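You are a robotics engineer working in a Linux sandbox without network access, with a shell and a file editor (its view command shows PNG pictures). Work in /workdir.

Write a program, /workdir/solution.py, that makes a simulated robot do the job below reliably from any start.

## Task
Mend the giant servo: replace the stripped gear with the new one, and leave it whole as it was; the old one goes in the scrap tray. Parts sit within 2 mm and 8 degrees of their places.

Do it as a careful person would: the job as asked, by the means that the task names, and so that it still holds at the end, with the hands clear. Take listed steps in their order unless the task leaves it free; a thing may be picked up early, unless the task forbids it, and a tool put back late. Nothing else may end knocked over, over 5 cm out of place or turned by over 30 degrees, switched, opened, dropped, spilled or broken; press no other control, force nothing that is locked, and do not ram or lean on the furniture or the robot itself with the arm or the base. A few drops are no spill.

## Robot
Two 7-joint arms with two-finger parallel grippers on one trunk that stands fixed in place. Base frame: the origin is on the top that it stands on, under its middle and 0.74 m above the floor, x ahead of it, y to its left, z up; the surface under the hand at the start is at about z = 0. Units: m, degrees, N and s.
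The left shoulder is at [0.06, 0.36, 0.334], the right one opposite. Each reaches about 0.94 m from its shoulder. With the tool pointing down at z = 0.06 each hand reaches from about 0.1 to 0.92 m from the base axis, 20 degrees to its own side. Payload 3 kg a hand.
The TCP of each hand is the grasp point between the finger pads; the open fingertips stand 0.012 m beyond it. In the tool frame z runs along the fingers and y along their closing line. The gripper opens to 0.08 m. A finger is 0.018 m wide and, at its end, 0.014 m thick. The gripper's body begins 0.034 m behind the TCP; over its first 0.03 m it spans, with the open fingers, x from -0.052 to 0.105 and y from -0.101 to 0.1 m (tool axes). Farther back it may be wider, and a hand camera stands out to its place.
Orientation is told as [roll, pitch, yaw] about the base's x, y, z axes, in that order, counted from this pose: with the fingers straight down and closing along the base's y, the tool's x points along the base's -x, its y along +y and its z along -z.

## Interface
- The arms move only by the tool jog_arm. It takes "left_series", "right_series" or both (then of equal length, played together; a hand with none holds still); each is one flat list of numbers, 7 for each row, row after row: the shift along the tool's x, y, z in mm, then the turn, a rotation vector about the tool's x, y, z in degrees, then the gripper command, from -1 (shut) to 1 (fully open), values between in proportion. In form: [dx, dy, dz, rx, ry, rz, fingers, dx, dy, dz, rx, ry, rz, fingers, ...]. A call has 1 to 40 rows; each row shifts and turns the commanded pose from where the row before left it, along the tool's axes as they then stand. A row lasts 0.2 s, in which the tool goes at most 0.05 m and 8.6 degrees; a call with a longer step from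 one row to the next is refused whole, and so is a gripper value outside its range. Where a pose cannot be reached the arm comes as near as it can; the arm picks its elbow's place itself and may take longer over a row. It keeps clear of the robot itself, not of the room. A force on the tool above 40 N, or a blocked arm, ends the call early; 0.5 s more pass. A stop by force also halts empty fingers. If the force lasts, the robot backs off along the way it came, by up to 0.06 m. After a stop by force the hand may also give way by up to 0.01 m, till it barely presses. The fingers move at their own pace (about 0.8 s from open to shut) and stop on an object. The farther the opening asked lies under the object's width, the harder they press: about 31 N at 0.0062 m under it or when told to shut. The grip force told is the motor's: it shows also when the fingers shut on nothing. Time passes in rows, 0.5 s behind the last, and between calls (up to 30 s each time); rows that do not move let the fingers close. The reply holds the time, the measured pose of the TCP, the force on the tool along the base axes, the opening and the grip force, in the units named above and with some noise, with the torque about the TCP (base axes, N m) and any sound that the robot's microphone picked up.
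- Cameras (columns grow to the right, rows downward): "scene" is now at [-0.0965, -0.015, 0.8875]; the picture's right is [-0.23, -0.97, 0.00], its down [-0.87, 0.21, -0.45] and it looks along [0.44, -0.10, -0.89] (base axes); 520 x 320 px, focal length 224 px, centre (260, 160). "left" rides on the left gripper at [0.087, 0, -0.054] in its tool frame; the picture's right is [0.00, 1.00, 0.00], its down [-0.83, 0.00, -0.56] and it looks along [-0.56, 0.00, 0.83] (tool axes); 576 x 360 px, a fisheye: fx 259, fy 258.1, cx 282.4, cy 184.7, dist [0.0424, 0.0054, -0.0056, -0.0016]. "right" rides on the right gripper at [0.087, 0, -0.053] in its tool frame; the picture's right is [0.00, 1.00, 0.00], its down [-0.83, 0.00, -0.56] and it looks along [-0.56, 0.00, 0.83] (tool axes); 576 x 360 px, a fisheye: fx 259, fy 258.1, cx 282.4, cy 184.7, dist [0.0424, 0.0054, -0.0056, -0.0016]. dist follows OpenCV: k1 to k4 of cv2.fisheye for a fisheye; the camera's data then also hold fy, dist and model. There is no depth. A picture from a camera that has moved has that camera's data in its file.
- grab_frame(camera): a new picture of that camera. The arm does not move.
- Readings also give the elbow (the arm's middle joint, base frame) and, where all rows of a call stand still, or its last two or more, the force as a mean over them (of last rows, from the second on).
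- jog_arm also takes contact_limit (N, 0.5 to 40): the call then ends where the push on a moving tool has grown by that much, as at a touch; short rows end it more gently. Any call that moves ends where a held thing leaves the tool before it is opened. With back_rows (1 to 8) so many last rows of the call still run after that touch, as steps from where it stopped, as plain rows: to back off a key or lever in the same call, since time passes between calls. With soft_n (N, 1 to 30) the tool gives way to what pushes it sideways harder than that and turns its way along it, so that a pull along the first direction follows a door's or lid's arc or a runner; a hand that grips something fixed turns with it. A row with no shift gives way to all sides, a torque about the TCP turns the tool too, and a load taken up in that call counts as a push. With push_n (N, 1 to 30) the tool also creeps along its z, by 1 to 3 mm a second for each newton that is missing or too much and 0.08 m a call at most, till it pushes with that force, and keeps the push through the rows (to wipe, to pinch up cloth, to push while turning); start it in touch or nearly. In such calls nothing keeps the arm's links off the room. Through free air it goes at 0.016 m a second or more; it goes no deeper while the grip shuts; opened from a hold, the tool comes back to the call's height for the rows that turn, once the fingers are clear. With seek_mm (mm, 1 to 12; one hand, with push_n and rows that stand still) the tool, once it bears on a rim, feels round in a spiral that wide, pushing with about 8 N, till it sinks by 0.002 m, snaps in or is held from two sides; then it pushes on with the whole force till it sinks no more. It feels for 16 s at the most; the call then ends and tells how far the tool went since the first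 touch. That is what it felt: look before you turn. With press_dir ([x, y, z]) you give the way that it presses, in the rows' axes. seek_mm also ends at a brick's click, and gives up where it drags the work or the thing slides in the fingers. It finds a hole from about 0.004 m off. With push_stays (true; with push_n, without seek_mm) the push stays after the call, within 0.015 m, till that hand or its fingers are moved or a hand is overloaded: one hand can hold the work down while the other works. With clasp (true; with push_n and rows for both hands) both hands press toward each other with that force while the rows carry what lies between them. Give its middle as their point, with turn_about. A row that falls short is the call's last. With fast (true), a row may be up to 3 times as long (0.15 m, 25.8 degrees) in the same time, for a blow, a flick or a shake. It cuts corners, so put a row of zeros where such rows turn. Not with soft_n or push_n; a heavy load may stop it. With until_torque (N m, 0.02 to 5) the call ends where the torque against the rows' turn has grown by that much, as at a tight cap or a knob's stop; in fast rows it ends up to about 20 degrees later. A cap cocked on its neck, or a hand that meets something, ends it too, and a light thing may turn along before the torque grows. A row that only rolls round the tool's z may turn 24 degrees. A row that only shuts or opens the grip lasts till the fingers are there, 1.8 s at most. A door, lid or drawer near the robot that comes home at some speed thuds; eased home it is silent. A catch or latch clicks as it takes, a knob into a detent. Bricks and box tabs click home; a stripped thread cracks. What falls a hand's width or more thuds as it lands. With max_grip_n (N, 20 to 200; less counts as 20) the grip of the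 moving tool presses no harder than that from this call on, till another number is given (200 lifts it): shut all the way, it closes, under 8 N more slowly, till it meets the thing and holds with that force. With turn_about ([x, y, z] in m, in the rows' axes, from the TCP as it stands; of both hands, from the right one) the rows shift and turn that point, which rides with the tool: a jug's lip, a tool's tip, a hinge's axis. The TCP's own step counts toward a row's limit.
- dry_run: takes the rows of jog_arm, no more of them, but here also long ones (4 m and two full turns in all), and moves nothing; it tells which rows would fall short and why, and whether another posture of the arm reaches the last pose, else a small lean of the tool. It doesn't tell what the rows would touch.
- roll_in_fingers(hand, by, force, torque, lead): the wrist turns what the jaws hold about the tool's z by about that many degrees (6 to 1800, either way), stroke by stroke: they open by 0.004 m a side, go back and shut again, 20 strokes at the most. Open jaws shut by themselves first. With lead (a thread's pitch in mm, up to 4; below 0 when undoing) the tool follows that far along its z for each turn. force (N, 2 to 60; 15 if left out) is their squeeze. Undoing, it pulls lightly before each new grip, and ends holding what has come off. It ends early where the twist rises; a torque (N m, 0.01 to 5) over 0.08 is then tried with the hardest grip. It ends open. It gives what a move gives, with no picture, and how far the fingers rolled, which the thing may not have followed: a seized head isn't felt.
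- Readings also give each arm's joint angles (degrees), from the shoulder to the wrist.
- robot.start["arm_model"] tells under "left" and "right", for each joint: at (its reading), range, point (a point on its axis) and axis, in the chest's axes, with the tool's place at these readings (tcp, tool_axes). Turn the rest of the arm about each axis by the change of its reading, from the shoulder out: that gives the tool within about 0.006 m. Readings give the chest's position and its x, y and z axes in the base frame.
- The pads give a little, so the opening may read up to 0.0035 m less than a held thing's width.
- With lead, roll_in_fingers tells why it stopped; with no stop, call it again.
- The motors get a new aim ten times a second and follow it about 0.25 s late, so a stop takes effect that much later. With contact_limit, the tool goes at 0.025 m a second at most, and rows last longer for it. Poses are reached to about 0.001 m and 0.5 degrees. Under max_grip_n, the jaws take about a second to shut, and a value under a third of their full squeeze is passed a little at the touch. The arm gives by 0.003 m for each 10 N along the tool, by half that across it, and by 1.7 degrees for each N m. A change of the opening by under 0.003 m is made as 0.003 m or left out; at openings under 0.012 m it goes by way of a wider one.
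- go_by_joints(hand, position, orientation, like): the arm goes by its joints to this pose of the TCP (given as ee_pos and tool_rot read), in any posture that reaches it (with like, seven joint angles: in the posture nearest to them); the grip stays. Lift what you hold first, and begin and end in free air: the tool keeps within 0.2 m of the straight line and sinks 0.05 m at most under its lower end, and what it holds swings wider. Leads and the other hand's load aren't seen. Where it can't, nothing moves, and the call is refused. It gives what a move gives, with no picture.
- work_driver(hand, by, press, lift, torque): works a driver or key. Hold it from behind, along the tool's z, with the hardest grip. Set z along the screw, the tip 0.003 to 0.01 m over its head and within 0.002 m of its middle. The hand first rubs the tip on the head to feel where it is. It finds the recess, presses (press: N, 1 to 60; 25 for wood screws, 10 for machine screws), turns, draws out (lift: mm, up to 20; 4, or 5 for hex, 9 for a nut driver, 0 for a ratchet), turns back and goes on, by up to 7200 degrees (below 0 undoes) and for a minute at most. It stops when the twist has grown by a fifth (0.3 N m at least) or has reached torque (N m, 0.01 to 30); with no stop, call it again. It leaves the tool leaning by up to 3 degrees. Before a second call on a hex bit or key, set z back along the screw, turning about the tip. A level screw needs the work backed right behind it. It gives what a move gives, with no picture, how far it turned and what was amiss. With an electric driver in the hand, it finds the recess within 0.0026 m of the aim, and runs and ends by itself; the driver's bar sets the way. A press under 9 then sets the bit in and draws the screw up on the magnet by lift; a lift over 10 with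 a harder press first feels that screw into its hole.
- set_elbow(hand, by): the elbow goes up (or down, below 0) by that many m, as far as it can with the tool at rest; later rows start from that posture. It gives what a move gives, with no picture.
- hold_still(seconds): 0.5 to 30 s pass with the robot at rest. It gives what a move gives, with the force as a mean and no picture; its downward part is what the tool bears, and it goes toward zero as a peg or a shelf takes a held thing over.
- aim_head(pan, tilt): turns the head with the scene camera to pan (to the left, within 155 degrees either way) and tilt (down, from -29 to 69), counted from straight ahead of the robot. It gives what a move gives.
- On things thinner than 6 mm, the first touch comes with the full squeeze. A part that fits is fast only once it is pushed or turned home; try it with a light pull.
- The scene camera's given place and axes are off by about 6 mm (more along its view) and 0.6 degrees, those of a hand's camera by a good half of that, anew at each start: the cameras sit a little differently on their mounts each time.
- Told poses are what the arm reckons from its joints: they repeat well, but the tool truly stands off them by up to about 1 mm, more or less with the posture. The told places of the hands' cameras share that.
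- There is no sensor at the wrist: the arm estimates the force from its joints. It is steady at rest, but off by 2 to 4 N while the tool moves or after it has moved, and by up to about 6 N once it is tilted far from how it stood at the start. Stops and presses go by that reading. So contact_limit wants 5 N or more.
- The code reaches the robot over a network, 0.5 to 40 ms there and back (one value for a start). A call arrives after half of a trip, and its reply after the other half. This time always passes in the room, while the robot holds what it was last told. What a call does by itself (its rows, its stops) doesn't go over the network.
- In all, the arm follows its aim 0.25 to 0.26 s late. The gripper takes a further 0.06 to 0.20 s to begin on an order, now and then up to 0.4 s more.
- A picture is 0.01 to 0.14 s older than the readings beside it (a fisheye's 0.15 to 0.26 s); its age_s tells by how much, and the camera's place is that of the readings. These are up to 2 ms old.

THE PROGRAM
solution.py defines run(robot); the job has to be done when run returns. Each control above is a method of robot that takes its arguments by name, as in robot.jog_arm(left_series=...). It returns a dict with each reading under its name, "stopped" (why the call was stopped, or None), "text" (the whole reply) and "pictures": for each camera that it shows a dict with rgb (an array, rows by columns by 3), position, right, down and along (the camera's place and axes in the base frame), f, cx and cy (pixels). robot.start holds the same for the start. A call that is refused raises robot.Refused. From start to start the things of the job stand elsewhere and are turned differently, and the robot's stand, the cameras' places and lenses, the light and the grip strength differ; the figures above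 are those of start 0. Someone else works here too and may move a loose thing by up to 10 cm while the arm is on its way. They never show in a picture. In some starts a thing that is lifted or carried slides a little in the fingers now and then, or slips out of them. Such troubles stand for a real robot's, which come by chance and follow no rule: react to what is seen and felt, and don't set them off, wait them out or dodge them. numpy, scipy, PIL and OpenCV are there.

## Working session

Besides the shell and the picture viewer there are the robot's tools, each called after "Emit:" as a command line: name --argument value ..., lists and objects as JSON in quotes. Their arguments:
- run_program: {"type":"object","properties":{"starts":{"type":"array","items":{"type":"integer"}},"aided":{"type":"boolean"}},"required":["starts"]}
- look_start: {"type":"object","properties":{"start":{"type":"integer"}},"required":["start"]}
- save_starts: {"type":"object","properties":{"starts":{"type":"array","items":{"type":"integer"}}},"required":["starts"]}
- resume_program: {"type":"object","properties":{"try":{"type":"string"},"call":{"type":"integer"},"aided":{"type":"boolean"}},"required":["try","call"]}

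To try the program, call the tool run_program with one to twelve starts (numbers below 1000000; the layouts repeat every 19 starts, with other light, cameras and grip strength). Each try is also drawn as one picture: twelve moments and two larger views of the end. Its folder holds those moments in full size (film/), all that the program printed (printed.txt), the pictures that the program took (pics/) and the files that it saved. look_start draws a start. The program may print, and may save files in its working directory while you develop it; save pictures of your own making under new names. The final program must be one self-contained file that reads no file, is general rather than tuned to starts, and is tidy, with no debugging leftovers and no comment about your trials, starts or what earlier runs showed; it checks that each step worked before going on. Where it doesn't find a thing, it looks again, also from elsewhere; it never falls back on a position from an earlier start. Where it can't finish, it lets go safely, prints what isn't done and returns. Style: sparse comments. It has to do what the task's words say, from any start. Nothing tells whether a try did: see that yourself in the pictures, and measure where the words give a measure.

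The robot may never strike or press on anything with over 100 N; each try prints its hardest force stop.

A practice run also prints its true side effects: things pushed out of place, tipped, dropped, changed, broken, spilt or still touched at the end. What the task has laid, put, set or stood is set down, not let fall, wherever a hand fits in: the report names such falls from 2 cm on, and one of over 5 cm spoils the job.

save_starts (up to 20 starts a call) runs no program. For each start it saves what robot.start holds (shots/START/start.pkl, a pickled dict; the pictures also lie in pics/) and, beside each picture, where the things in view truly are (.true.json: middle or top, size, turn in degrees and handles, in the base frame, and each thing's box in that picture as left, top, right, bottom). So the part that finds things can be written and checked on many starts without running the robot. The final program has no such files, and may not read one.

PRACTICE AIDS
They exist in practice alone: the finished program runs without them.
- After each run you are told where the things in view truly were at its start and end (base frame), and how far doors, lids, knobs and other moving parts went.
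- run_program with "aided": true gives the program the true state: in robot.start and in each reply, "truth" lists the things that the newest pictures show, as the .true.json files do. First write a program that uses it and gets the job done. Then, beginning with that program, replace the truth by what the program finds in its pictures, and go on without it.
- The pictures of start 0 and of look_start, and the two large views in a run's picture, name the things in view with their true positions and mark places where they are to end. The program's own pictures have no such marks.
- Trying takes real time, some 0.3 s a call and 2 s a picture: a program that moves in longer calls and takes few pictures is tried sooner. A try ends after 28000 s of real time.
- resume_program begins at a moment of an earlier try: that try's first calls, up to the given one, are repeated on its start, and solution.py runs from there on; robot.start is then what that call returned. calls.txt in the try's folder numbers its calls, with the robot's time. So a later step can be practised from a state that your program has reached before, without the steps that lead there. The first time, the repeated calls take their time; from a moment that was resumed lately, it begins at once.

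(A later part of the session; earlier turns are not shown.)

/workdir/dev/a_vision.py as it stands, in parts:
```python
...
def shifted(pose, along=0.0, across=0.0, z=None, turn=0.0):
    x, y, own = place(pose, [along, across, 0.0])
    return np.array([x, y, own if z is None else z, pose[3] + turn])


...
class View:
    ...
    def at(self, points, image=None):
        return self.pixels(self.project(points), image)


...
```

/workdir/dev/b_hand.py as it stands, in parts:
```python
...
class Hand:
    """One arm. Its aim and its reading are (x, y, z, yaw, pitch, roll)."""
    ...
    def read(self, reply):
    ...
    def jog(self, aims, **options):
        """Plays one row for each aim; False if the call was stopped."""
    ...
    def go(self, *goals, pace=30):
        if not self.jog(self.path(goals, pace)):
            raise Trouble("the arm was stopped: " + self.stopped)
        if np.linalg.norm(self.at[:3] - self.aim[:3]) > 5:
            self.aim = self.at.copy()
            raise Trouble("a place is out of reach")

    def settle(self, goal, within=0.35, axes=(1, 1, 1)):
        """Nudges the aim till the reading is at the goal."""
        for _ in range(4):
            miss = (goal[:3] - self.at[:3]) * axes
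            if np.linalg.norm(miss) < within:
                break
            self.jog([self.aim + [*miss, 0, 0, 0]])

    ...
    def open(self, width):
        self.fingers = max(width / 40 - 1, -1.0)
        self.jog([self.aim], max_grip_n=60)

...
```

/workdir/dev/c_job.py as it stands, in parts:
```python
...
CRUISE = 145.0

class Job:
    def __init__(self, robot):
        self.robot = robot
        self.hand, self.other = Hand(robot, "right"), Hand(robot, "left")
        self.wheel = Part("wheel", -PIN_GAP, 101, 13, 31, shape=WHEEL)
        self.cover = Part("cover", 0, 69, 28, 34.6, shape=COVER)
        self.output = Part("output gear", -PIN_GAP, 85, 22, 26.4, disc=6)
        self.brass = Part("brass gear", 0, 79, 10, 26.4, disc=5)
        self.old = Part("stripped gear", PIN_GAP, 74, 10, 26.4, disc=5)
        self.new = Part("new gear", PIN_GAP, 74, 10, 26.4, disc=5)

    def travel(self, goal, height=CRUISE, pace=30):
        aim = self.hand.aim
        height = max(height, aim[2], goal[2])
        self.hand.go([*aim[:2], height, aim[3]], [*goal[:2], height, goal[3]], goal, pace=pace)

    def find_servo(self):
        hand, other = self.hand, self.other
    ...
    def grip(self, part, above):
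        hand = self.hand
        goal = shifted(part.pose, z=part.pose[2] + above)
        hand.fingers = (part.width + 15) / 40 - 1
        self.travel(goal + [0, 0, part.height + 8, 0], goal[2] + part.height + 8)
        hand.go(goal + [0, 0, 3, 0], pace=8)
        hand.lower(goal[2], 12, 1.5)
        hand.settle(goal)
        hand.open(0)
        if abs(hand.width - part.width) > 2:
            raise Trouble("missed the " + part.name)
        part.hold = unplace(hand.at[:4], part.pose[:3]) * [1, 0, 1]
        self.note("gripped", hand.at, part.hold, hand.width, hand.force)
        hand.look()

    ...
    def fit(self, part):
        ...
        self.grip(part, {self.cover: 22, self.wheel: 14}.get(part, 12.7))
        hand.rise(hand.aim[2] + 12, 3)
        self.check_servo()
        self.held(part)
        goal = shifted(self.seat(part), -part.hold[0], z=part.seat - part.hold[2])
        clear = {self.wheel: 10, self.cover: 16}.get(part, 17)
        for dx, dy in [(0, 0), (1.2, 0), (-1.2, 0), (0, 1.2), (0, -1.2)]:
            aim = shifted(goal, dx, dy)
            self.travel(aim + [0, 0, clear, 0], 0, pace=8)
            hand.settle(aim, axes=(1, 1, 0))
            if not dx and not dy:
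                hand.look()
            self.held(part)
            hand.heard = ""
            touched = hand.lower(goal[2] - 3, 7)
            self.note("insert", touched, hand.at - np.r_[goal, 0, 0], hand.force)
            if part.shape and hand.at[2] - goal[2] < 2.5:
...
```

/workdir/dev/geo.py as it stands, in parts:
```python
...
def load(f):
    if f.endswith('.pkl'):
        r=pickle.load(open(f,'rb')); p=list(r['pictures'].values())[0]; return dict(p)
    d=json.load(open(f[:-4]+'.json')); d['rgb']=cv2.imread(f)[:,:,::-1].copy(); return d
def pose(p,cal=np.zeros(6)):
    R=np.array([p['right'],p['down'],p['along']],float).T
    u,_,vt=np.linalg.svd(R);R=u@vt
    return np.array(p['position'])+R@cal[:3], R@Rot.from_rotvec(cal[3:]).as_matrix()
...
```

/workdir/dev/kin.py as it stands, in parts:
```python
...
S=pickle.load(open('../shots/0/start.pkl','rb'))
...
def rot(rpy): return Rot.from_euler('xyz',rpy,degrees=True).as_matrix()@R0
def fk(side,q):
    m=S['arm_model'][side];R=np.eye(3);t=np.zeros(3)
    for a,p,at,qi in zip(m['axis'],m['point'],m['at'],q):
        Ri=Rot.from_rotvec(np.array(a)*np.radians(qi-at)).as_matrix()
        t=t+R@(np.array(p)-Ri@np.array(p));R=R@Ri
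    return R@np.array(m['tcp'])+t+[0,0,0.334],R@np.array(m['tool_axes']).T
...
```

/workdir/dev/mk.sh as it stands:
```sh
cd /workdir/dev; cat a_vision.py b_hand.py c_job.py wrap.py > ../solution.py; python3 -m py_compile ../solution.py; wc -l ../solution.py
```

```bash
cd /workdir; cut -c1-200 runs/012_start0/printed.txt | head -90
```

```text
      T[0] new gear [255, -140, 30, -90.0, 0] 
      T[0] output gear [275, -9, 96, -90.0, 0] 
      T[0] gear cover [275, 10, 83, -90.0, 0] 
      T[0] servo wheel [275, -9, 107, -90.0, 0] 
      T[0] giant servo leaflet [589, 96, 133, -86.0, 0] 
      T[0] scrap tray [355, -240, 26, -90.0, 0] 
      T[2] giant servo [275, 10, 54, -90.0, 0] 
[3] rough [271.73   6.85   0.    97.45]
[5] rough [273.72   7.18   0.    92.93]
[15] servo [273.97   9.17   0.    90.3 ] 0.817 [ 1.62  0.86 -5.2  -0.53 -0.15 -0.27]
[17] servo [273.95   9.18   0.    90.26] 0.966
[25] gripped [274.2  -9.8 114.8  90.2  -0.1  -0.1] [  0.08   0.   -13.8 ] 30.8 [-1.   1.4 -0.3]
      X[27] t=33.4 ['heard: pop']
      T[27] servo wheel [275, -9, 123, -90.0, 0] rel [ 1.1  0.8 -7.2]
      T[29] servo wheel [274, -9, 137, -90.0, 0] rel [ 0.8  0.6 -8. ]
      T[31] servo wheel [343, 200, 30, -90.0, 0] rel [ 1.3  0.7 -8.1]
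      T[33] servo wheel [343, 200, 22, -90.0, 0] rel [ 1.1  0.4 -7.7]
[33] down True [341.9 199.6  29.7  90.2  -0.2  -0.1] [342.99 199.45  28.8   90.3 ]
[37] servo [274.09   9.06   0.    90.1 ] 0.967
[45] gripped [274.    9.2  90.1  90.2  -0.2  -0.1] [ -0.14  -0.   -21.1 ] 34.6 [-0.1  0.9 -2.5]
      T[47] output gear [276, -9, 96, -90.0, 1] rel [  1.1 -18.2   5.3]
      T[47] gear cover [276, 10, 83, -90.0, 1] rel [ 1.1  0.8 -7.7]
      T[47] giant servo [275, 10, 54, -90.0, 1] 
[47] rock 0 [274.9   9.2  90.7  90.2  -0.1   0.7] [ 1.9  2.5 -6.7]
      T[48] output gear [275, -9, 96, -90.0, 0] rel [  0.9 -18.1   5.7]
      T[48] gear cover [275, 10, 83, -90.0, 0] rel [ 0.9  0.9 -7.3]
      T[48] giant servo [275, 10, 54, -90.0, 0] 
[48] rock 1 [274.1   9.1  90.3  90.2  -0.2  -0.6] [-2.4  1.5 -2.9]
      X[49] t=58.4 ['heard: pop']
      T[49] gear cover [275, 10, 85, -90.0, 2] rel [ 0.4  0.4 -7.7]
[49] rock 2 [274.6   9.6  92.7  90.2  -0.3   1.9] [-0.7  0.8  0. ]
      T[50] gear cover [275, 10, 86, -90.0, 0] rel [ 0.9  0.5 -7.4]
      T[51] gear cover [275, 10, 100, -90.0, 0] rel [ 0.9  0.6 -7.4]
      T[52] stripped gear [275, 29, 79, -90.0, 0] 
      T[53] gear cover [275, 10, 137, -90.0, 0] rel [ 0.8  0.8 -7.9]
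      T[55] gear cover [268, 224, 37, -90.0, 0] rel [ 1.2  0.  -8. ]
      T[57] gear cover [268, 225, 29, -90.0, 0] rel [ 1.4  0.3 -8. ]
[57] down True [266.6 224.7  37.   90.5  -0.2   0. ] [267.86 224.29  36.1   90.3 ]
      T[61] brass gear [275, 10, 84, -90.0, 0] 
[61] servo [273.74   8.79   0.    90.2 ] 0.944
[66] gripped [273.8  -9.8  96.4  90.2  -0.1   0. ] [ -0.31  -0.   -11.4 ] 26.2 [-0.5  0.1 -1.3]
      T[68] output gear [275, -10, 111, -90.0, 0] rel [ 0.6  0.2 -0.7]
      T[70] output gear [274, -9, 143, -90.0, 0] rel [ 0.8  0.7 -1. ]
      T[72] output gear [343, 105, 34, -80.0, 0] rel [ 0.7  0.1 -1.1]
      T[74] output gear [343, 105, 26, -80.0, 0] rel [ 1.1  0.1 -1.7]
[74] down True [341.9 104.9  27.7  90.2  -0.1   0. ] [343.48 104.84  27.    90.3 ]
[78] servo [273.48   9.09   0.    90.3 ] 0.951
[83] gripped [273.6   9.3  90.3  90.2  -0.1  -0.1] [ -0.21   0.   -11.3 ] 26.2 [-1.4  1.6 -1.3]
      T[85] brass gear [274, 10, 100, -90.0, 0] rel [ 0.8  0.6 -5.4]
      T[87] brass gear [274, 10, 139, -90.0, 0] rel [ 0.6  0.7 -5.9]
      T[89] brass gear [342, 152, 30, -90.0, 0] rel [ 0.6  0.5 -6.2]
      T[91] brass gear [343, 151, 21, -90.0, 0] rel [ 0.7 -0.2 -6.8]
[91] down True [342.3 151.2  27.8  90.2  -0.2   0. ] [343.24 151.74  27.    90.3 ]
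      T[92] brass gear [343, 151, 20, -90.0, 0] rel [ 0.6 -0.2 -7.8]
[95] servo [273.68   9.35   0.    90.25] 0.944
      T[103] stripped gear [275, 29, 79, -90.0, 1] rel [ 1.1  0.8 -5.6]
[103] gripped [273.9  28.2  84.6  90.2  -0.1  -0.1] [  0.05   0.   -10.6 ] 26.4 [-0.2  0.8 -0.4]
      T[105] stripped gear [275, 29, 94, -90.0, 1] rel [ 1.2  0.7 -6. ]
      T[107] stripped gear [275, 29, 139, -90.0, 1] rel [ 1.3  0.9 -5.6]
      T[109] stripped gear [395, -242, 139, -180.0, 1] rel [ 1.2 -1.  -5. ]
      T[111] stripped gear [355, -240, 34, 180.0, 1] rel [ 0.6 -0.1 -5.2]
      T[113] stripped gear [355, -241, 26, 180.0, 1] rel [ 0.8 -0.9 -5.2]
[113] down True [ 354.2 -240.1   31.2    0.     0.    -0.1] [ 354.95 -240.     31.      0.  ]
      T[114] stripped gear [355, -241, 24, 180.0, 0] rel [ 0.8 -0.9 -7.2]
[117] measured new gear [ 254.2 -140.8   25.    90.3] 0.167
      X[118] t=143.7 ['right hand out of reach, approached as far as the arm can: row 5 (row 5: joint 4 at its end (1 is at the shoulder); short by 0.016 m and 0.0 degrees)']
61, in fit
    self.grip(part, {self.cover: 22, self.wheel: 14}.get(part, 12.7))
    ~~~~~~~~~^^^^^^^^^^^^^^^^^^^^^^^^^^^^^^^^^^^^^^^^^^^^^^^^^^^^^^^^
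  File "solution.py", line 400, in grip
    self.travel(goal + [0, 0, part.height + 8, 0], goal[2] + part.height + 8)
    ~~~~~~~~~~~^^^^^^^^^^^^^^^^^^^^^^^^^^^^^^^^^^^^^^^^^^^^^^^^^^^^^^^^^^^^^^
  File "solution.py", line 366, in travel
    self.hand.go([*aim[:2], height, aim[3]], [*goal[:2], height, goal[3]], goal, pace=pace)
    ~~~~~~~~~~~~^^^^^^^^^^^^^^^^^^^^^^^^^^^^^^^^^^^^^^^^^^^^^^^^^^^^^^^^^^^^^^^^^^^^^^^^^^^
  File "solution.py", line 310, in go
    raise Trouble("a place is out of reach")
<run_path>.Trouble: a place is out of reach

END t=144 calls=120 {'new gear': [255, -140, 30, -90.0, 0], 'output gear': [343, 105, 26, -80.0, 0], 'gear cover': [268, 225, 29, -90.0, 0], 'servo wheel': [343, 200, 22, -90.0, 0], 'giant servo leafl
```

```bash
cd /workdir/dev; cat > t6.py <<'E'
from kin import *
import json
np.set_printoptions(precision=0)
m=S['arm_model']['right'];print(m['range'],np.round(m['point'],3).tolist(),m['at'],m['tcp'])
L=json.load(open('../runs/012_start0/log.json'))
for e in L[112:119]: print(e['n'],e['read']['right_ee_pos'],e['read']['right_joint angles'],e['read']['right_elbow'])
lo,hi=np.array(m['range']).T
def ik2(p,R,q3,q0):
    q0=np.array(q0,float)
    def f(x):
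        q=np.insert(x,2,q3);a,b=fk('right',q);return np.r_[(a-p)*1000,np.degrees(Rot.from_matrix(R.T@b).as_rotvec())*3]
    s=least_squares(f,np.delete(q0,2),bounds=(np.delete(lo,2),np.delete(hi,2)));return np.insert(s.x,2,q3),np.linalg.norm(s.fun)
q0=L[116]['read']['right_joint angles']
for p in ([.254,-.141,.056],[.254,-.141,.036],[.205,-.09,.056],[.2,-.2,.03]):
  for pitch in (0,10,20):
    out=[]
    for q3 in (-60,-30,0,30,60):
        q,e=ik2(np.array(p),rot((0,pitch,90)),q3,q0);out.append((q3,round(q[3]),round(e)))
    print(p,pitch,out)
E
python3 t6.py
```

```text
[[-164.0, 164.0], [-99.0, 99.0], [-164.0, 164.0], [6.0, 174.0], [-164.0, 164.0], [-33.0, 179.0], [-209.0, 119.0]] [[0.06, -0.36, 0.0], [0.06, -0.36, 0.0], [-0.043, -0.361, 0.299], [0.035, -0.354, 0.326], [0.409, -0.326, 0.208], [0.409, -0.326, 0.208], [0.496, -0.32, 0.101]] [0.32, -19.0, 4.59, 138.5, 1.66, 60.54, 3.62] [0.4961, -0.3204, 0.0009]
113 [0.3542, -0.2401, 0.0312] [-9.4, 15.7, 16.9, 162.2, -59.7, 5.3, 66.5] [0.2231, -0.3629, 0.617]
114 [0.3542, -0.2401, 0.0312] [-9.4, 15.7, 16.9, 162.2, -59.7, 5.3, 66.5] [0.2231, -0.3629, 0.617]
115 [0.3537, -0.2401, 0.0516] [-19.0, 10.2, 29.3, 166.0, -44.4, 7.2, 54.1] [0.193, -0.3631, 0.632]
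116 [0.2536, -0.0781, 0.0757] [-6.4, 7.2, 54.5, 164.6, -27.9, 12.6, -15.3] [0.154, -0.3031, 0.6419]
117 [0.2536, -0.0781, 0.0757] [-6.4, 7.2, 54.5, 164.6, -27.9, 12.6, -15.3] [0.154, -0.3031, 0.6419]
118 [0.2534, -0.1414, 0.0717] [-22.0, -1.9, 75.4, 173.8, 15.5, 6.9, -52.3] [0.099, -0.2901, 0.651]
119 [0.2534, -0.1414, 0.0717] [-22.0, -1.9, 75.4, 173.8, 15.5, 6.9, -52.3] [0.099, -0.2901, 0.651]
[0.254, -0.141, 0.056] 0 [(-60, 167, 0), (-30, 171, 0), (0, 173, 0), (30, 171, 0), (60, 167, 0)]
[0.254, -0.141, 0.056] 10 [(-60, 169, 0), (-30, 169, 0), (0, 168, 0), (30, 167, 0), (60, 166, 0)]
[0.254, -0.141, 0.056] 20 [(-60, 164, 0), (-30, 163, 0), (0, 163, 0), (30, 162, 0), (60, 161, 0)]
[0.254, -0.141, 0.036] 0 [(-60, 163, 0), (-30, 164, 0), (0, 168, 0), (30, 164, 0), (60, 163, 0)]
[0.254, -0.141, 0.036] 10 [(-60, 162, 0), (-30, 168, 0), (0, 166, 0), (30, 164, 0), (60, 161, 0)]
[0.254, -0.141, 0.036] 20 [(-60, 160, 0), (-30, 163, 0), (0, 162, 0), (30, 160, 0), (60, 158, 0)]
[0.205, -0.09, 0.056] 0 [(-60, 165, 0), (-30, 169, 0), (0, 171, 0), (30, 169, 0), (60, 165, 0)]
[0.205, -0.09, 0.056] 10 [(-60, 165, 0), (-30, 166, 0), (0, 166, 0), (30, 165, 0), (60, 163, 0)]
[0.205, -0.09, 0.056] 20 [(-60, 159, 0), (-30, 160, 0), (0, 160, 0), (30, 159, 0), (60, 157, 0)]
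[0.2, -0.2, 0.03] 0 [(-60, 172, 0), (-30, 169, 0), (0, 166, 0), (30, 169, 0), (60, 172, 0)]
[0.2, -0.2, 0.03] 10 [(-60, 172, 0), (-30, 174, 6), (0, 174, 1), (30, 173, 0), (60, 172, 0)]
[0.2, -0.2, 0.03] 20 [(-60, 171, 0), (-30, 174, 1), (0, 173, 0), (30, 172, 0), (60, 170, 0)]
```

```bash
cd /workdir/dev; python3 - <<'E'
s=open('c_job.py').read()
s=s.replace('''    def travel(self, goal, height=CRUISE, pace=30):
        aim = self.hand.aim
        height = max(height, aim[2], goal[2])
        self.hand.go([*aim[:2], height, aim[3]], [*goal[:2], height, goal[3]], goal, pace=pace)
''','''    def travel(self, goal, height=CRUISE, pace=30):
        aim = self.hand.aim
        goal = np.r_[goal[:4], goal[4] if len(goal) > 4 else lean_for(goal)]
        height = max(height, aim[2], goal[2])
        self.hand.go([*aim[:2], height, *aim[3:]], [*goal[:2], height, *goal[3:]], goal, pace=pace)
''')
s=s.replace('''

class Job:''','''SHOULDER = np.array([60.0, -360.0])


def lean_for(pose):
    """The least lean of the tool that keeps the wrist far enough from the shoulder."""
    leans = (0, 10, -10, 20, -20, 30, -30)
    room = [np.linalg.norm(shifted(pose, 210 * np.sin(np.radians(a)))[:2] - SHOULDER) for a in leans]
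    return leans[np.argmax(np.minimum(room, 315))]


class Job:''')
s=s.replace('''        goal = shifted(part.pose, z=part.pose[2] + above)
        hand.fingers = (part.width + 15) / 40 - 1
        self.travel(goal + [0, 0, part.height + 8, 0], goal[2] + part.height + 8)
        hand.go(goal + [0, 0, 3, 0], pace=8)
''','''        part.lean = lean_for(part.pose)
        goal = shifted(part.pose, 9 * np.sin(np.radians(part.lean)), z=part.pose[2] + above)
        goal = np.r_[goal, part.lean]
        hand.fingers = (part.width + 15) / 40 - 1
        self.travel(goal + [0, 0, part.height + 8, 0, 0], goal[2] + part.height + 8)
        hand.go(goal + [0, 0, 3, 0, 0], pace=8)
''')
s=s.replace("self.travel(aim + [0, 0, clear, 0], 0, pace=8)","self.travel(np.r_[aim + [0, 0, clear, 0], part.lean], 0, pace=8)")
open('c_job.py','w').write(s)
E
sh mk.sh
```

```text
578 ../solution.py
```

Emit:
run_program --starts '[0,1,3]' --aided true

```text
start 0: the program ran to its end; ended at 255 s after 203 calls; force stops 0; side effects: none; picture: runs/013_start0/film.png
truly, at the start (base frame, m): new gear middle [0.255, -0.14, 0.03], turned -90.0 degrees; output gear middle [0.275, -0.009, 0.096], turned -90.0 degrees; gear cover middle [0.275, 0.01, 0.083], turned -90.0 degrees; servo wheel middle [0.275, -0.009, 0.107], turned -90.0 degrees; scrap tray top [0.355, -0.24, 0.019], turned -90.0 degrees; giant servo leaflet middle [0.589, 0.096, 0.133], turned -86.0 degrees; club t-shirt middle [0.444, -0.465, 0.035], its own corners (two of the hem, then the upper outer ends) [[0.363, -0.461, 0.002], [0.439, -0.442, 0.001], [0.46, -0.563, 0.001], [0.383, -0.392, 0.003]], the middle of its top edge [0.535, -0.518, 0.002], 17% lying open; scrap tray middle [0.355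, -0.24, 0.026], turned -90.0 degrees; carbon arm middle [0.658, -0.685, 0.213], turned -176.0 degrees
truly, at the end (base frame, m): gear cover middle [0.275, 0.01, 0.083], turned -91.0 degrees; servo wheel middle [0.345, 0.199, 0.022], turned -90.0 degrees; stripped gear middle [0.357, -0.24, 0.024], turned 180.0 degrees; scrap tray top [0.355, -0.241, 0.019], turned -90.0 degrees; servo board middle [0.315, 0.01, 0.015], turned -90.0 degrees; giant servo middle [0.275, 0.01, 0.054], turned -90.0 degrees; giant servo leaflet middle [0.589, 0.096, 0.133], turned -86.0 degrees; drone prop middle [0.441, 0.823, 0.136], turned 178.0 degrees
[273.97   9.55   0.    89.54] 0.916
      T[172] output gear [274, -7, 114, -90.0, 0] rel [ 1.   0.2 -1.2]
      T[173] output gear [275, -9, 114, -90.0, 0] rel [ 0.5  0.5 -0.8]
      T[174] output gear [274, -9, 114, -90.0, 0] rel [ 0.5  0.5 -0.9]
      T[176] output gear [275, -9, 96, -90.0, 0] rel [ 1.3  0.3 -1.1]
[176] insert True [-0.11  0.13 -0.5   0.06  0.   -0.1 ] [-0.7  0.2 -0.6]
[180] measured cover [267.87 224.52  15.    89.43] 0.5
      T[188] gear cover [269, 224, 29, -90.0, 0] rel [ 1.1 -1.3 -8.7]
[188] gripped [267.9 225.3  37.7  89.5   0.2  -0.1] [ -0.78   0.   -22.7 ] 34.6 [-2.4  1.4 -0.6]
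      T[190] gear cover [269, 224, 41, -91.0, 0] rel [ 1.  -0.9 -8.6]
      T[191] gear cover [275, 41, 136, -91.0, 0] rel [ 1.  -0.9 -8.6]
[192] servo [273.78   9.74   0.    89.56] 0.912
      T[193] gear cover [274, 11, 99, -90.0, 0] rel [ 0.7 -1.4 -8.3]
      T[194] gear cover [276, 9, 99, -90.0, 0] rel [ 1.3 -1.4 -8. ]
      T[195] gear cover [275, 10, 99, -90.0, 0] rel [ 1.5 -0.7 -7.9]
      T[197] gear cover [275, 10, 84, -91.0, 0] rel [ 1.  -1.1 -8.7]
[197] insert True [ 0.21  0.58  1.    0.04  0.2  -0.1 ] [-3.3  0.2 -2.2]
      X[198] t=248.4 ['heard: snap']
      T[198] gear cover [275, 10, 83, -91.0, 0] rel [ 1.  -1.  -8.3]
[198] press [ 0.21  0.48 -0.4   0.04  0.1  -0.1 ] [-7.9 -8.9 28.6] heard: snap
      T[199] output gear [274, -9, 96, -90.0, 0] rel [  0.3 -19.8   4.7]
~~~~~~~~~^^
  File "solution.py", line 515, in run
    self.fit(part)
    ~~~~~~~~^^^^^^
  File "solution.py", line 471, in fit
    self.measure(part)
    ~~~~~~~~~~~~^^^^^^
  File "solution.py", line 461, in measure
    self.travel(shifted(part.pose, 62, z=part.pose[2] + 50))
    ~~~~~~~~~~~^^^^^^^^^^^^^^^^^^^^^^^^^^^^^^^^^^^^^^^^^^^^^
  File "solution.py", line 375, in travel
    self.hand.go([*aim[:2], height, *aim[3:]], [*goal[:2], height, *goal[3:]], goal, pace=pace)
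    ~~~~~~~~~~~~^^^^^^^^^^^^^^^^^^^^^^^^^^^^^^^^^^^^^^^^^^^^^^^^^^^^^^^^^^^^^^^^^^^^^^^^^^^^^^^
  File "solution.py", line 310, in go
    raise Trouble("a place is out of reach")
<run_path>.Trouble: a place is out of reach

END t=255 calls=203 {'new gear': [275, 29, 79, -90.0, 0], 'output gear': [274, -9, 96, -90.0, 0], 'gear cover': [275, 10, 83, -91.0, 0], 'servo wheel': [345, 199, 22, -90.0, 0], 'giant servo leaflet': [589, 96, 133, -86.0, 0], 'scrap tray': [355, -241, 26, -90.0, 0], 'giant servo': [275, 10, 54, -90.0, 0], 'stripped gear': [357, -240, 24, 180.0, 0], 'brass gear': [275, 10, 84, -90.0, 0]}

start 1: the program ran to its end; ended at 102 s after 87 calls; force stops 0; side effects: none; picture: runs/013_start1/film.png
truly, at the start (base frame, m): new gear middle [0.255, -0.04, 0.03], turned -90.0 degrees; gear cover middle [0.275, 0.11, 0.083], turned -90.0 degrees; servo wheel middle [0.275, 0.091, 0.107], turned -90.0 degrees; scrap tray top [0.355, -0.14, 0.019], turned -90.0 degrees; giant servo leaflet middle [0.56, 0.11, 0.133], turned -90.0 degrees; scrap tray middle [0.355, -0.14, 0.026], turned -90.0 degrees; giant servo middle [0.275, 0.11, 0.054], turned -90.0 degrees; servo board middle [0.315, 0.11, 0.015], turned -90.0 degrees; club t-shirt middle [0.444, -0.365, 0.035], its own corners (two of the hem, then the upper outer ends) [[0.363, -0.36, 0.002], [0.439, -0.342, 0.001], [0.46, -0.463, 0.001], [0.383, -0.292, 0.003]], the middle of its top edge [0.536, -0.418, 0.002], 17% lying open
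truly, at the end (base frame, m): new gear middle [0.255, -0.04, 0.03], turned -90.0 degrees; brass gear middle [0.274, 0.11, 0.084], turned -90.0 degrees; output gear middle [0.344, 0.205, 0.026], turned -90.0 degrees; gear cover middle [0.269, 0.324, 0.029], turned -90.0 degrees; servo wheel middle [0.344, 0.3, 0.022], turned -90.0 degrees; scrap tray top [0.355, -0.14, 0.019], turned -90.0 degrees; giant servo middle [0.275, 0.11, 0.054], turned -90.0 degrees; servo board middle [0.315, 0.11, 0.015], turned -90.0 degrees; scrap tray middle [0.355, -0.14, 0.026], turned -90.0 degrees; giant servo leaflet middle [0.56, 0.11, 0.133], turned -90.0 degrees
0.5 -7.5]
      T[47] gear cover [275, 110, 100, -90.0, 0] rel [ 0.6  0.7 -8.1]
      T[48] stripped gear [275, 129, 79, -90.0, 0] 
      T[49] gear cover [274, 111, 138, -90.0, 0] rel [-0.1  0.9 -7.6]
      T[51] gear cover [269, 324, 38, -90.0, 0] rel [ 0.1  0.1 -7.5]
      T[53] gear cover [269, 324, 29, -90.0, 0] rel [ 0.3 -0.1 -7.9]
[53] down True [268.7 324.1  36.9  90.2   0.1  -0.1] [269.18 324.43  36.4   89.96]
      T[57] brass gear [275, 110, 84, -90.0, 0] 
[57] servo [273.82 109.87   0.    90.14] 0.911
      T[62] output gear [274, 91, 96, -90.0, 1] rel [-0.3  0.2 -0.3]
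[62] gripped [274.3  90.8  96.3  90.2   0.1  -0.1] [  0.17   0.   -11.3 ] 26.2 [-0.5 -0.4  2.1]
      T[64] output gear [274, 91, 111, -90.0, 1] rel [-0.1  0.1 -0.6]
      T[66] output gear [274, 91, 143, -90.0, 1] rel [ 0.1  0.3 -1.2]
      T[68] output gear [344, 205, 34, -90.0, 1] rel [ 0.1  0.1 -1.3]
      T[70] output gear [344, 205, 27, -90.0, 1] rel [ 0.1  0.3 -0.4]
[70] down True [343.9 204.7  27.4  90.2   0.1  -0.1] [344.1  204.72  27.    89.96]
      T[71] output gear [344, 205, 26, -90.0, 0] rel [ 0.   0.3 -1.4]
[74] servo [273.4  109.88   0.    90.22] 0.916
      T[82] brass gear [275, 110, 85, -90.0, 1] rel [ 0.8  0.5 -5.7]
[82] gripped [274.2 109.5  90.7  90.1   0.   -0.2] [  0.38   0.   -11.7 ] 26.2 [ 2.1 -0.4  0.5]
      X[84] t=101.7 ['stopped in row 6 (right hand): the held thing left the tool; the commanded pose is now the measured one']
      T[84] brass gear [274, 110, 84, -90.0, 0] rel [  1.4   0.5 -21.4]
Traceback (most recent call last):
  File "solution.py", line 569, in run
    _run(spy)
    ~~~~^^^^^
  File "solution.py", line 563, in <lambda>
    _run = globals().get("run") or (lambda robot: Job(robot).run())
                                                  ~~~~~~~~~~~~~~^^
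  File "solution.py", line 507, in run
    self.take_off(part)
    ~~~~~~~~~~~~~^^^^^^
  File "solution.py", line 442, in take_off
    self.held(part)
    ~~~~~~~~~^^^^^^
  File "solution.py", line 424, in held
    raise Trouble("lost the " + part.name)
<run_path>.Trouble: lost the brass gear

END t=102 calls=87 {'new gear': [255, -40, 30, -90.0, 0], 'gear cover': [269, 324, 29, -90.0, 0], 'servo wheel': [344, 300, 22, -90.0, 0], 'giant servo leaflet': [560, 110, 133, -90.0, 0], 'scrap tray': [355, -140, 26, -90.0, 0], 'giant servo': [275, 110, 54, -90.0, 0], 'output gear': [344, 205, 26, -90.0, 0], 'stripped gear': [275, 129, 79, -90.0, 0], 'brass gear': [274, 110, 84, -90.0, 0]}

start 3: the program ran to its end; ended at 70 s after 64 calls; force stops 0; side effects: giant case was pushed out of place; giant cover is still touched; picture: runs/013_start3/film.png
truly, at the start (base frame, m): new gear middle [0.205, -0.09, 0.03], turned -90.0 degrees; gear cover middle [0.225, 0.06, 0.083], turned -90.0 degrees; servo wheel middle [0.225, 0.041, 0.107], turned -90.0 degrees; scrap tray top [0.305, -0.19, 0.019], turned -90.0 degrees; giant servo leaflet middle [0.54, 0.023, 0.133], turned -87.0 degrees; spares box leaflet middle [0.864, 0.62, 0.273], turned -90.0 degrees; scrap tray middle [0.305, -0.19, 0.026], turned -90.0 degrees; club t-shirt middle [0.394, -0.415, 0.035], its own corners (two of the hem, then the upper outer ends) [[0.313, -0.41, 0.002], [0.389, -0.392, 0.001], [0.41, -0.513, 0.001], [0.333, -0.342, 0.003]], the middle of its top edge [0.486, -0.468, 0.002], 17% lying open
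truly, at the end (base frame, m): new gear middle [0.205, -0.09, 0.03], turned -90.0 degrees; output gear middle [0.221, 0.255, 0.121], turned -90.0 degrees; gear cover middle [0.221, 0.274, 0.108], turned -90.0 degrees; servo wheel middle [0.297, 0.25, 0.022], turned -90.0 degrees; scrap tray top [0.305, -0.19, 0.019], turned -90.0 degrees; giant servo middle [0.221, 0.274, 0.079], turned -90.0 degrees; servo board middle [0.265, 0.06, 0.015], turned -90.0 degrees; giant servo leaflet middle [0.54, 0.023, 0.133], turned -87.0 degrees
-90.0, 0] rel [  0.3 -19.6   3.8]
      T[54] gear cover [225, 60, 83, -90.0, 0] rel [ 0.3 -0.6 -9.2]
      T[54] giant servo [225, 60, 54, -90.0, 0] 
[54] rock 7 [224.7  60.6  92.2  90.    0.   -2.7] [-3.3 -0.9  1.6]
      T[55] output gear [227, 41, 96, -90.0, 1] rel [  0.5 -19.6   2.1]
      T[55] gear cover [226, 60, 83, -90.0, 1] rel [ -0.5  -0.6 -10.9]
      T[55] giant servo [226, 60, 55, -90.0, 1] 
[55] rock 8 [226.5  60.6  93.9  90.   -0.1   3.5] [ 2.   1.9 -0.3]
      T[56] output gear [225, 41, 96, -90.0, 0] rel [  0.3 -19.7   4.1]
      T[56] gear cover [225, 60, 83, -90.0, 0] rel [ 0.3 -0.7 -8.9]
      T[56] giant servo [225, 60, 54, -90.0, 0] 
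[56] rock 9 [224.7  60.7  91.9  89.9   0.   -3.4] [-4.7 -1.   1.4]
      T[58] output gear [226, 41, 111, -90.0, 1] rel [  0.5 -19.2   2.3]
      T[58] gear cover [225, 60, 98, -90.0, 1] rel [ -0.5  -0.2 -10.7]
      T[58] giant servo [225, 59, 69, -90.0, 1] 
      T[60] output gear [225, 40, 148, -90.0, 1] rel [ -0.2 -19.6   3. ]
      T[60] gear cover [225, 59, 135, -90.0, 1] rel [ -0.2  -0.6 -10. ]
      T[60] giant servo [225, 59, 106, -90.0, 1] 
      X[62] t=70.3 ["right hand out of reach, approached as far as the arm can: row 12 (row 12: the arm would meet the robot's body; short by 0.023 m and 0.0 degrees)"]
      T[62] output gear [221, 255, 121, -90.0, 0] rel [  0.  -19.9   2.9]
      T[62] gear cover [221, 274, 108, -90.0, 0] rel [  0.   -0.9 -10.1]
      T[62] giant servo [221, 274, 79, -90.0, 0] 
                                         ~~~~~~~~~~~~~~^^
  File "solution.py", line 508, in run
    self.set_down(part, shifted(home, *spot, z=MAT))
    ~~~~~~~~~~~~~^^^^^^^^^^^^^^^^^^^^^^^^^^^^^^^^^^^
  File "solution.py", line 450, in set_down
    self.travel(goal + [0, 0, 9, 0], pace=25)
    ~~~~~~~~~~~^^^^^^^^^^^^^^^^^^^^^^^^^^^^^^
  File "solution.py", line 375, in travel
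    self.hand.go([*aim[:2], height, *aim[3:]], [*goal[:2], height, *goal[3:]], goal, pace=pace)
    ~~~~~~~~~~~~^^^^^^^^^^^^^^^^^^^^^^^^^^^^^^^^^^^^^^^^^^^^^^^^^^^^^^^^^^^^^^^^^^^^^^^^^^^^^^^
  File "solution.py", line 310, in go
    raise Trouble("a place is out of reach")
<run_path>.Trouble: a place is out of reach

END t=70 calls=64 {'new gear': [205, -90, 30, -90.0, 0], 'gear cover': [221, 274, 108, -90.0, 0], 'servo wheel': [297, 250, 22, -90.0, 0], 'giant servo leaflet': [540, 23, 133, -87.0, 0], 'scrap tray': [305, -190, 26, -90.0, 0], 'giant servo': [221, 274, 79, -90.0, 0], 'output gear': [221, 255, 121, -90.0, 0]}
```

```bash
cd /workdir; grep -v "  T\[" runs/013_start0/printed.txt | cut -c1-220 | head -48; echo; sed -n '/^\[3[0-9]\] servo/,$p' runs/013_start3/printed.txt | grep -v "output gear" | cut -c1-200 | head -36; echo;  grep -v "  T\[" runs/013_start1/printed.txt | cut -c1-220 | head -16
```

```text
[3] rough [271.81   6.87   0.    97.88]
[5] rough [273.64   7.08   0.    92.84]
[15] servo [273.94   9.19   0.    89.86] 0.833 [ 1.93  2.17 -5.35 -0.11 -0.26  0.15]
[17] servo [274.5    9.9    0.    89.68] 0.953
[24] gripped [274.5  -9.1 115.3  90.   -0.2  -0.1] [  0.1   0.  -14.3] 30.8 [-2.5  1.2 -1.5]
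      X[26] t=32.2 ['heard: pop']
[32] down True [343.7 198.8  30.   90.    0.    0. ] [344.39 198.92  29.3   89.86]
[36] servo [273.98   9.63   0.    89.62] 0.961
[44] gripped [273.9  10.1  91.2  90.    0.    0. ] [ -0.47  -0.   -22.2 ] 34.6 [ 0.3 -0.4 -1.7]
[46] rock 0 [274.3  10.2  91.4  90.    0.    0.5] [-0.5  1.9 -7.2]
[47] rock 1 [273.9  10.2  91.5  90.    0.   -0.8] [-2.7 -1.3 -0.9]
      X[48] t=57.2 ['heard: pop']
[48] rock 2 [274.3  10.4  93.9  90.   -0.1   2.1] [-1.7 -1.2  0.6]
[56] down True [268.6 224.8  38.5  89.9  -0.1  -0.1] [269.45 224.67  37.2   89.86]
[60] servo [273.98   9.98   0.    89.61] 0.907
[66] gripped [273.6  -9.   96.4  89.9  -0.1  -0.1] [  0.08  -0.   -11.4 ] 26.2 [-0.1  0.4 -0.7]
[74] down True [343.  104.5  27.7  89.9  -0.1  -0.1] [344.16 103.95  27.    89.86]
[78] servo [273.96   9.55   0.    89.68] 0.924
[82] gripped [274.1   9.8  90.3  89.9  -0.1  -0.1] [ -0.25   0.   -11.3 ] 26.2 [ 0.8  1.3 -1.4]
[90] down True [343.7 152.4  27.6  89.9  -0.1   0. ] [344.28 151.28  27.    89.86]
[94] servo [274.18   9.6    0.    89.63] 0.919
[102] gripped [274.6  28.9  85.9  90.   -0.1  -0.1] [ -0.4   0.  -11.9] 26.2 [-2.1  1.7 -0.8]
[112] down True [ 356.3 -239.2   31.3    0.1    0.1    0. ] [ 355.4 -240.    31.     0. ]
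[116] measured new gear [ 253.8  -141.     25.     89.86] 0.167
[124] gripped [ 253.9 -139.4   38.1   90.3    9.8    0. ] [ -1.6   0.  -13.1] 26.2 [-0.3  0.  -0.4]
[128] servo [273.84   9.29   0.    89.5 ] 0.901
[135] insert True [-0.32  0.22 -0.2   0.3   9.9   0.1 ] [-0.9  0.3 -1. ]
[139] measured brass gear [342.5  151.35  15.    89.9 ] 0.098
[147] gripped [342.7 151.6  27.5  90.1  -0.1   0. ] [ -0.25   0.   -12.5 ] 26.2 [-0.9  0.2 -0.4]
[151] servo [273.78   9.9    0.    89.35] 0.916
[158] insert True [ 0.32 -0.25 -0.1   0.25  0.1   0.  ] [-2.2  0.3 -0.5]
[162] measured output gear [342.6  103.78  15.    89.9 ] 0.1
[167] gripped [342.4 103.7  27.6  90.1  -0.2   0. ] [  0.08  -0.   -12.6 ] 26.2 [-1.7  1.2 -0.9]
[171] servo [273.97   9.55   0.    89.54] 0.916
[176] insert True [-0.11  0.13 -0.5   0.06  0.   -0.1 ] [-0.7  0.2 -0.6]
[180] measured cover [267.87 224.52  15.    89.43] 0.5
[188] gripped [267.9 225.3  37.7  89.5   0.2  -0.1] [ -0.78   0.   -22.7 ] 34.6 [-2.4  1.4 -0.6]
[192] servo [273.78   9.74   0.    89.56] 0.912
[197] insert True [ 0.21  0.58  1.    0.04  0.2  -0.1 ] [-3.3  0.2 -2.2]
      X[198] t=248.4 ['heard: snap']
[198] press [ 0.21  0.48 -0.4   0.04  0.1  -0.1 ] [-7.9 -8.9 28.6] heard: snap
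~~~~~~~~~^^
  File "solution.py", line 515, in run
    self.fit(part)
    ~~~~~~~~^^^^^^
  File "solution.py", line 471, in fit
    self.measure(part)
    ~~~~~~~~~~~~^^^^^^

[37] servo [225.53  60.88   0.    90.19] 0.943
[45] gripped [224.8  60.4  91.4  90.5   0.    0.1] [  0.47  -0.   -22.4 ] 34.5 [-3.4 -0.4  0.9]
[47] rock 0 [225.6  60.4  92.   90.4  -0.2   0.9] [-1.3  0.7 -4.4]
[48] rock 1 [224.9  60.5  91.8  90.3   0.   -0.9] [-4.  -1.2 -1.2]
      T[49] gear cover [226, 60, 83, -90.0, 1] rel [-0.2 -0.6 -9.9]
      T[49] giant servo [225, 60, 54, -90.0, 1] 
[49] rock 2 [226.2  60.6  92.9  90.3  -0.2   1.4] [-1.   2.5 -3.1]
      T[50] gear cover [225, 60, 83, -90.0, 0] rel [ 0.  -0.5 -9. ]
      T[50] giant servo [225, 60, 54, -90.0, 0] 
[50] rock 3 [225.   60.5  92.   90.1   0.   -1.3] [-3.8 -1.   0.4]
      T[51] gear cover [226, 60, 83, -90.0, 1] rel [ -0.3  -0.5 -10.4]
      T[51] giant servo [226, 60, 54, -90.0, 1] 
[51] rock 4 [226.3  60.5  93.4  90.1   0.    1.9] [-0.1  0.6 -2. ]
      T[52] gear cover [225, 60, 83, -90.0, 0] rel [ 0.4 -0.6 -9. ]
      T[52] giant servo [225, 60, 54, -90.0, 0] 
[52] rock 5 [224.6  60.6  92.   90.    0.   -2.2] [-2.  -0.9  1.3]
      T[53] gear cover [226, 60, 84, -90.0, 1] rel [-0.6 -0.5 -9.4]
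      T[53] giant servo [226, 60, 55, -90.0, 1] 
[53] rock 6 [226.6  60.5  93.4  90.   -0.1   2.7] [0.5 1.5 0.8]
      T[54] gear cover [225, 60, 83, -90.0, 0] rel [ 0.3 -0.6 -9.2]
      T[54] giant servo [225, 60, 54, -90.0, 0] 
[54] rock 7 [224.7  60.6  92.2  90.    0.   -2.7] [-3.3 -0.9  1.6]
      T[55] gear cover [226, 60, 83, -90.0, 1] rel [ -0.5  -0.6 -10.9]
      T[55] giant servo [226, 60, 55, -90.0, 1] 
[55] rock 8 [226.5  60.6  93.9  90.   -0.1   3.5] [ 2.   1.9 -0.3]
      T[56] gear cover [225, 60, 83, -90.0, 0] rel [ 0.3 -0.7 -8.9]
      T[56] giant servo [225, 60, 54, -90.0, 0] 
[56] rock 9 [224.7  60.7  91.9  89.9   0.   -3.4] [-4.7 -1.   1.4]
      T[58] gear cover [225, 60, 98, -90.0, 1] rel [ -0.5  -0.2 -10.7]
      T[58] giant servo [225, 59, 69, -90.0, 1] 
      T[60] gear cover [225, 59, 135, -90.0, 1] rel [ -0.2  -0.6 -10. ]
      T[60] giant servo [225, 59, 106, -90.0, 1] 
      X[62] t=70.3 ["right hand out of reach, approached as far as the arm can: row 12 (row 12: the arm would meet the robot's body; short by 0.023 m and 0.0 degrees)"]
      T[62] gear cover [221, 274, 108, -90.0, 0] rel [  0.   -0.9 -10.1]
      T[62] giant servo [221, 274, 79, -90.0, 0] 
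                                         ~~~~~~~~~~~~~~^^

[3] rough [267.32 110.1    0.    95.  ]
[5] rough [267.38 109.77   0.    90.56]
[15] servo [274.04 109.94   0.    89.96] 0.805 [-1.71  1.53  9.65 -0.1  -0.01 -0.29]
[17] servo [273.75 110.06   0.    90.04] 0.946
[23] gripped [274.   91.3 115.2  90.2   0.    0. ] [ -0.14   0.   -14.2 ] 30.7 [-1.1 -1.1  0.7]
      X[25] t=30.1 ['heard: pop']
[31] down True [343.3 300.   29.6  90.2   0.1   0. ] [344.16 300.03  29.2   89.96]
[35] servo [274.36 110.01   0.    89.97] 0.953
[43] gripped [274.7 109.5  90.4  90.2   0.    0. ] [  0.51   0.   -21.4 ] 34.6 [2.2 0.2 0.4]
      X[45] t=53.9 ['heard: pop']
[45] rock 0 [274.6 109.2  92.6  90.1   0.1   1.6] [ 3.  -0.8  2. ]
[53] down True [268.7 324.1  36.9  90.2   0.1  -0.1] [269.18 324.43  36.4   89.96]
[57] servo [273.82 109.87   0.    90.14] 0.911
[62] gripped [274.3  90.8  96.3  90.2   0.1  -0.1] [  0.17   0.   -11.3 ] 26.2 [-0.5 -0.4  2.1]
[70] down True [343.9 204.7  27.4  90.2   0.1  -0.1] [344.1  204.72  27.    89.96]
[74] servo [273.4  109.88   0.    90.22] 0.916
```

```bash
cd /workdir; grep "X\[" runs/013_start0/printed.txt | tail -2; sed -n '40,50p' runs/013_start3/calls.txt | cut -c1-150
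cat > dev/x1.py <<'E'


def run(robot):
    h = Hand(robot, "right"); h.fingers = -1
    p0 = h.at.copy(); p0[4:] = 0
    def show(t): print(t, h.at - p0, h.force, robot.last["right_wrist_torque"], h.heard)
    h.jog([h.aim]); show("rest")
    for dz in (1.5, 2.2, 2.9, 3.6, 4.3):
        for roll in (0, 2.5, -2.5):
            h.jog([p0 + [0, 0, dz, 0, 0, roll]]); show((dz, roll))
            if h.heard: return
E
cat > dev/mkx.sh <<'E'
cd /workdir/dev; cat a_vision.py b_hand.py c_job.py $1 wrap.py > ../solution.py; python3 -m py_compile ../solution.py
E
sh dev/mkx.sh x1.py
```

```text
      X[48] t=57.2 ['heard: pop']
      X[198] t=248.4 ['heard: snap']
40 49.3 s jog_arm
41 50.0 s jog_arm
42 50.7 s jog_arm
43 51.4 s jog_arm
44 52.1 s jog_arm
45 53.2 s jog_arm
46 53.2 s grab_frame
47 54.4 s jog_arm
48 55.3 s jog_arm
49 56.2 s jog_arm
50 57.1 s jog_arm
```

Emit:
resume_program --try "runs/013_start3" --call 45

```text
start 3: the program ran to its end; ended at 55 s after 3 calls; force stops 0; side effects: giant cover is still touched; picture: runs/014_start3/film.png
truly, at the start (base frame, m): new gear middle [0.205, -0.09, 0.03], turned -90.0 degrees; gear cover middle [0.225, 0.06, 0.083], turned -90.0 degrees; servo wheel middle [0.225, 0.041, 0.107], turned -90.0 degrees; scrap tray top [0.305, -0.19, 0.019], turned -90.0 degrees; giant servo leaflet middle [0.54, 0.023, 0.133], turned -87.0 degrees; spares box leaflet middle [0.864, 0.62, 0.273], turned -90.0 degrees; scrap tray middle [0.305, -0.19, 0.026], turned -90.0 degrees; club t-shirt middle [0.394, -0.415, 0.035], its own corners (two of the hem, then the upper outer ends) [[0.313, -0.41, 0.002], [0.389, -0.392, 0.001], [0.41, -0.513, 0.001], [0.333, -0.342, 0.003]], the middle of its top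 edge [0.486, -0.468, 0.002], 17% lying open
truly, at the end (base frame, m): new gear middle [0.205, -0.09, 0.03], turned -90.0 degrees; output gear middle [0.225, 0.041, 0.096], turned -90.0 degrees; gear cover middle [0.225, 0.06, 0.085], turned -90.0 degrees; servo wheel middle [0.297, 0.25, 0.022], turned -90.0 degrees; scrap tray top [0.305, -0.19, 0.019], turned -90.0 degrees; giant servo middle [0.225, 0.06, 0.054], turned -90.0 degrees; servo board middle [0.265, 0.06, 0.015], turned -90.0 degrees; scrap tray middle [0.305, -0.19, 0.026], turned -90.0 degrees; giant servo leaflet middle [0.54, 0.023, 0.133], turned -87.0 degrees
rest [0.  0.  0.  0.  0.  0.1] [-3.3 -0.4  0.9] [-0.07, -0.12, 0.01] 
(1.5, 0) [0.1 0.  0.  0.  0.  0.1] [-3.8  0.1 -1.7] [-0.04, -0.12, 0.03] 
      X[3] t=55.4 ['heard: pop']
(1.5, 2.5) [ 0.8  0.   1.7 -0.1  0.   2.5] [-1.9  1.2  3.3] [-0.26, -0.17, -0.04] heard: pop
END t=55 calls=3 {}
```

```bash
cd /workdir; python3 - <<'E'
import json
L=json.load(open('runs/013_start0/log.json'))
for e in L[194:]: print(e['n'],e['call'],e['args'],*[e['read'][k] for k in('clock','right_ee_pos','right_tool_rot','right_wrist_force')])
E
cat > dev/x1.py <<'E'


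def run(robot):
    h = Hand(robot, "right"); h.fingers = -1
    p0 = h.at.copy(); p0[4:] = 0
    def show(t): print(t, (h.at - p0).round(1), h.force, robot.last["right_wrist_torque"], h.heard)
    def attempt(dz, rolls, rows=1):
        h.heard = ""
        base = p0 + [0, 0, dz, 0, 0, 0]
        h.jog([base]); f = h.force[2]; k = -1
        for k, r in enumerate(rolls):
            a = h.aim.copy(); b = base + [0, 0, 0, 0, 0, r]
            h.jog([a + (b - a) * (i + 1) / rows for i in range(rows)])
            if "pop" in h.heard: break
        print("dz", dz, rolls, "rows", rows, "fz", f, "POP at %d" % k if "pop" in h.heard else "no pop", (h.at - p0).round(1))
        h.jog([p0 + [0, 0, 1, 0, 0, 0]])
        if "pop" in h.heard:
            h.jog([p0 - [0, 0, z, 0, 0, 0] for z in range(1, 10)])
            if "snap" not in h.heard: show("nosnap")
            h.jog([p0])
        h.open(45); h.jog([p0]); h.settle(p0); h.open(0); p0[:] = p0; h.aim = h.aim.copy()
    for rows in (1, 4):
        for dz in (0, 1, 2, 3, 4):
            attempt(dz, (2, -2, 3, -3, 4, -4), rows)
    attempt(2, (-2, -3, -4, -5), 1)
    attempt(3, (-2, -3, -4, -5), 1)
    robot.grab_frame(camera="right")
E
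sh dev/mkx.sh x1.py
```

```text
195 jog_arm {} 241.8 [0.2735, 0.0107, 0.1069] [-0.1, 0.2, 89.6] [-1.3, -1.0, -2.8]
196 grab_frame {'camera': 'right'} 241.8 [0.2735, 0.0107, 0.1069] [-0.1, 0.2, 89.6] [-1.3, -1.0, -2.8]
197 jog_arm {'contact_limit': 7} 245.9 [0.274, 0.0111, 0.0927] [-0.1, 0.2, 89.6] [-3.3, 0.2, -2.2]
198 jog_arm {'push_n': 28} 248.4 [0.274, 0.011, 0.0913] [-0.1, 0.1, 89.6] [-7.9, -8.9, 28.6]
199 jog_arm {'max_grip_n': 60} 249.7 [0.2737, 0.0108, 0.0913] [-0.1, 0.1, 89.5] [-2.8, 0.7, -1.6]
200 jog_arm {} 251.8 [0.2735, 0.0106, 0.1359] [-0.1, 0.1, 89.5] [-1.6, 0.3, -1.2]
201 jog_arm {} 255.1 [0.3429, 0.263, 0.0562] [-0.1, -0.1, 90.0] [-0.9, -0.3, -2.6]
202 grab_frame {'camera': 'right'} 255.1 [0.3429, 0.263, 0.0562] [-0.1, -0.1, 90.0] [-0.9, -0.3, -2.6]
203 grab_frame {'camera': 'scene'} 255.1 [0.3429, 0.263, 0.0562] [-0.1, -0.1, 90.0] [-0.9, -0.3, -2.6]
```

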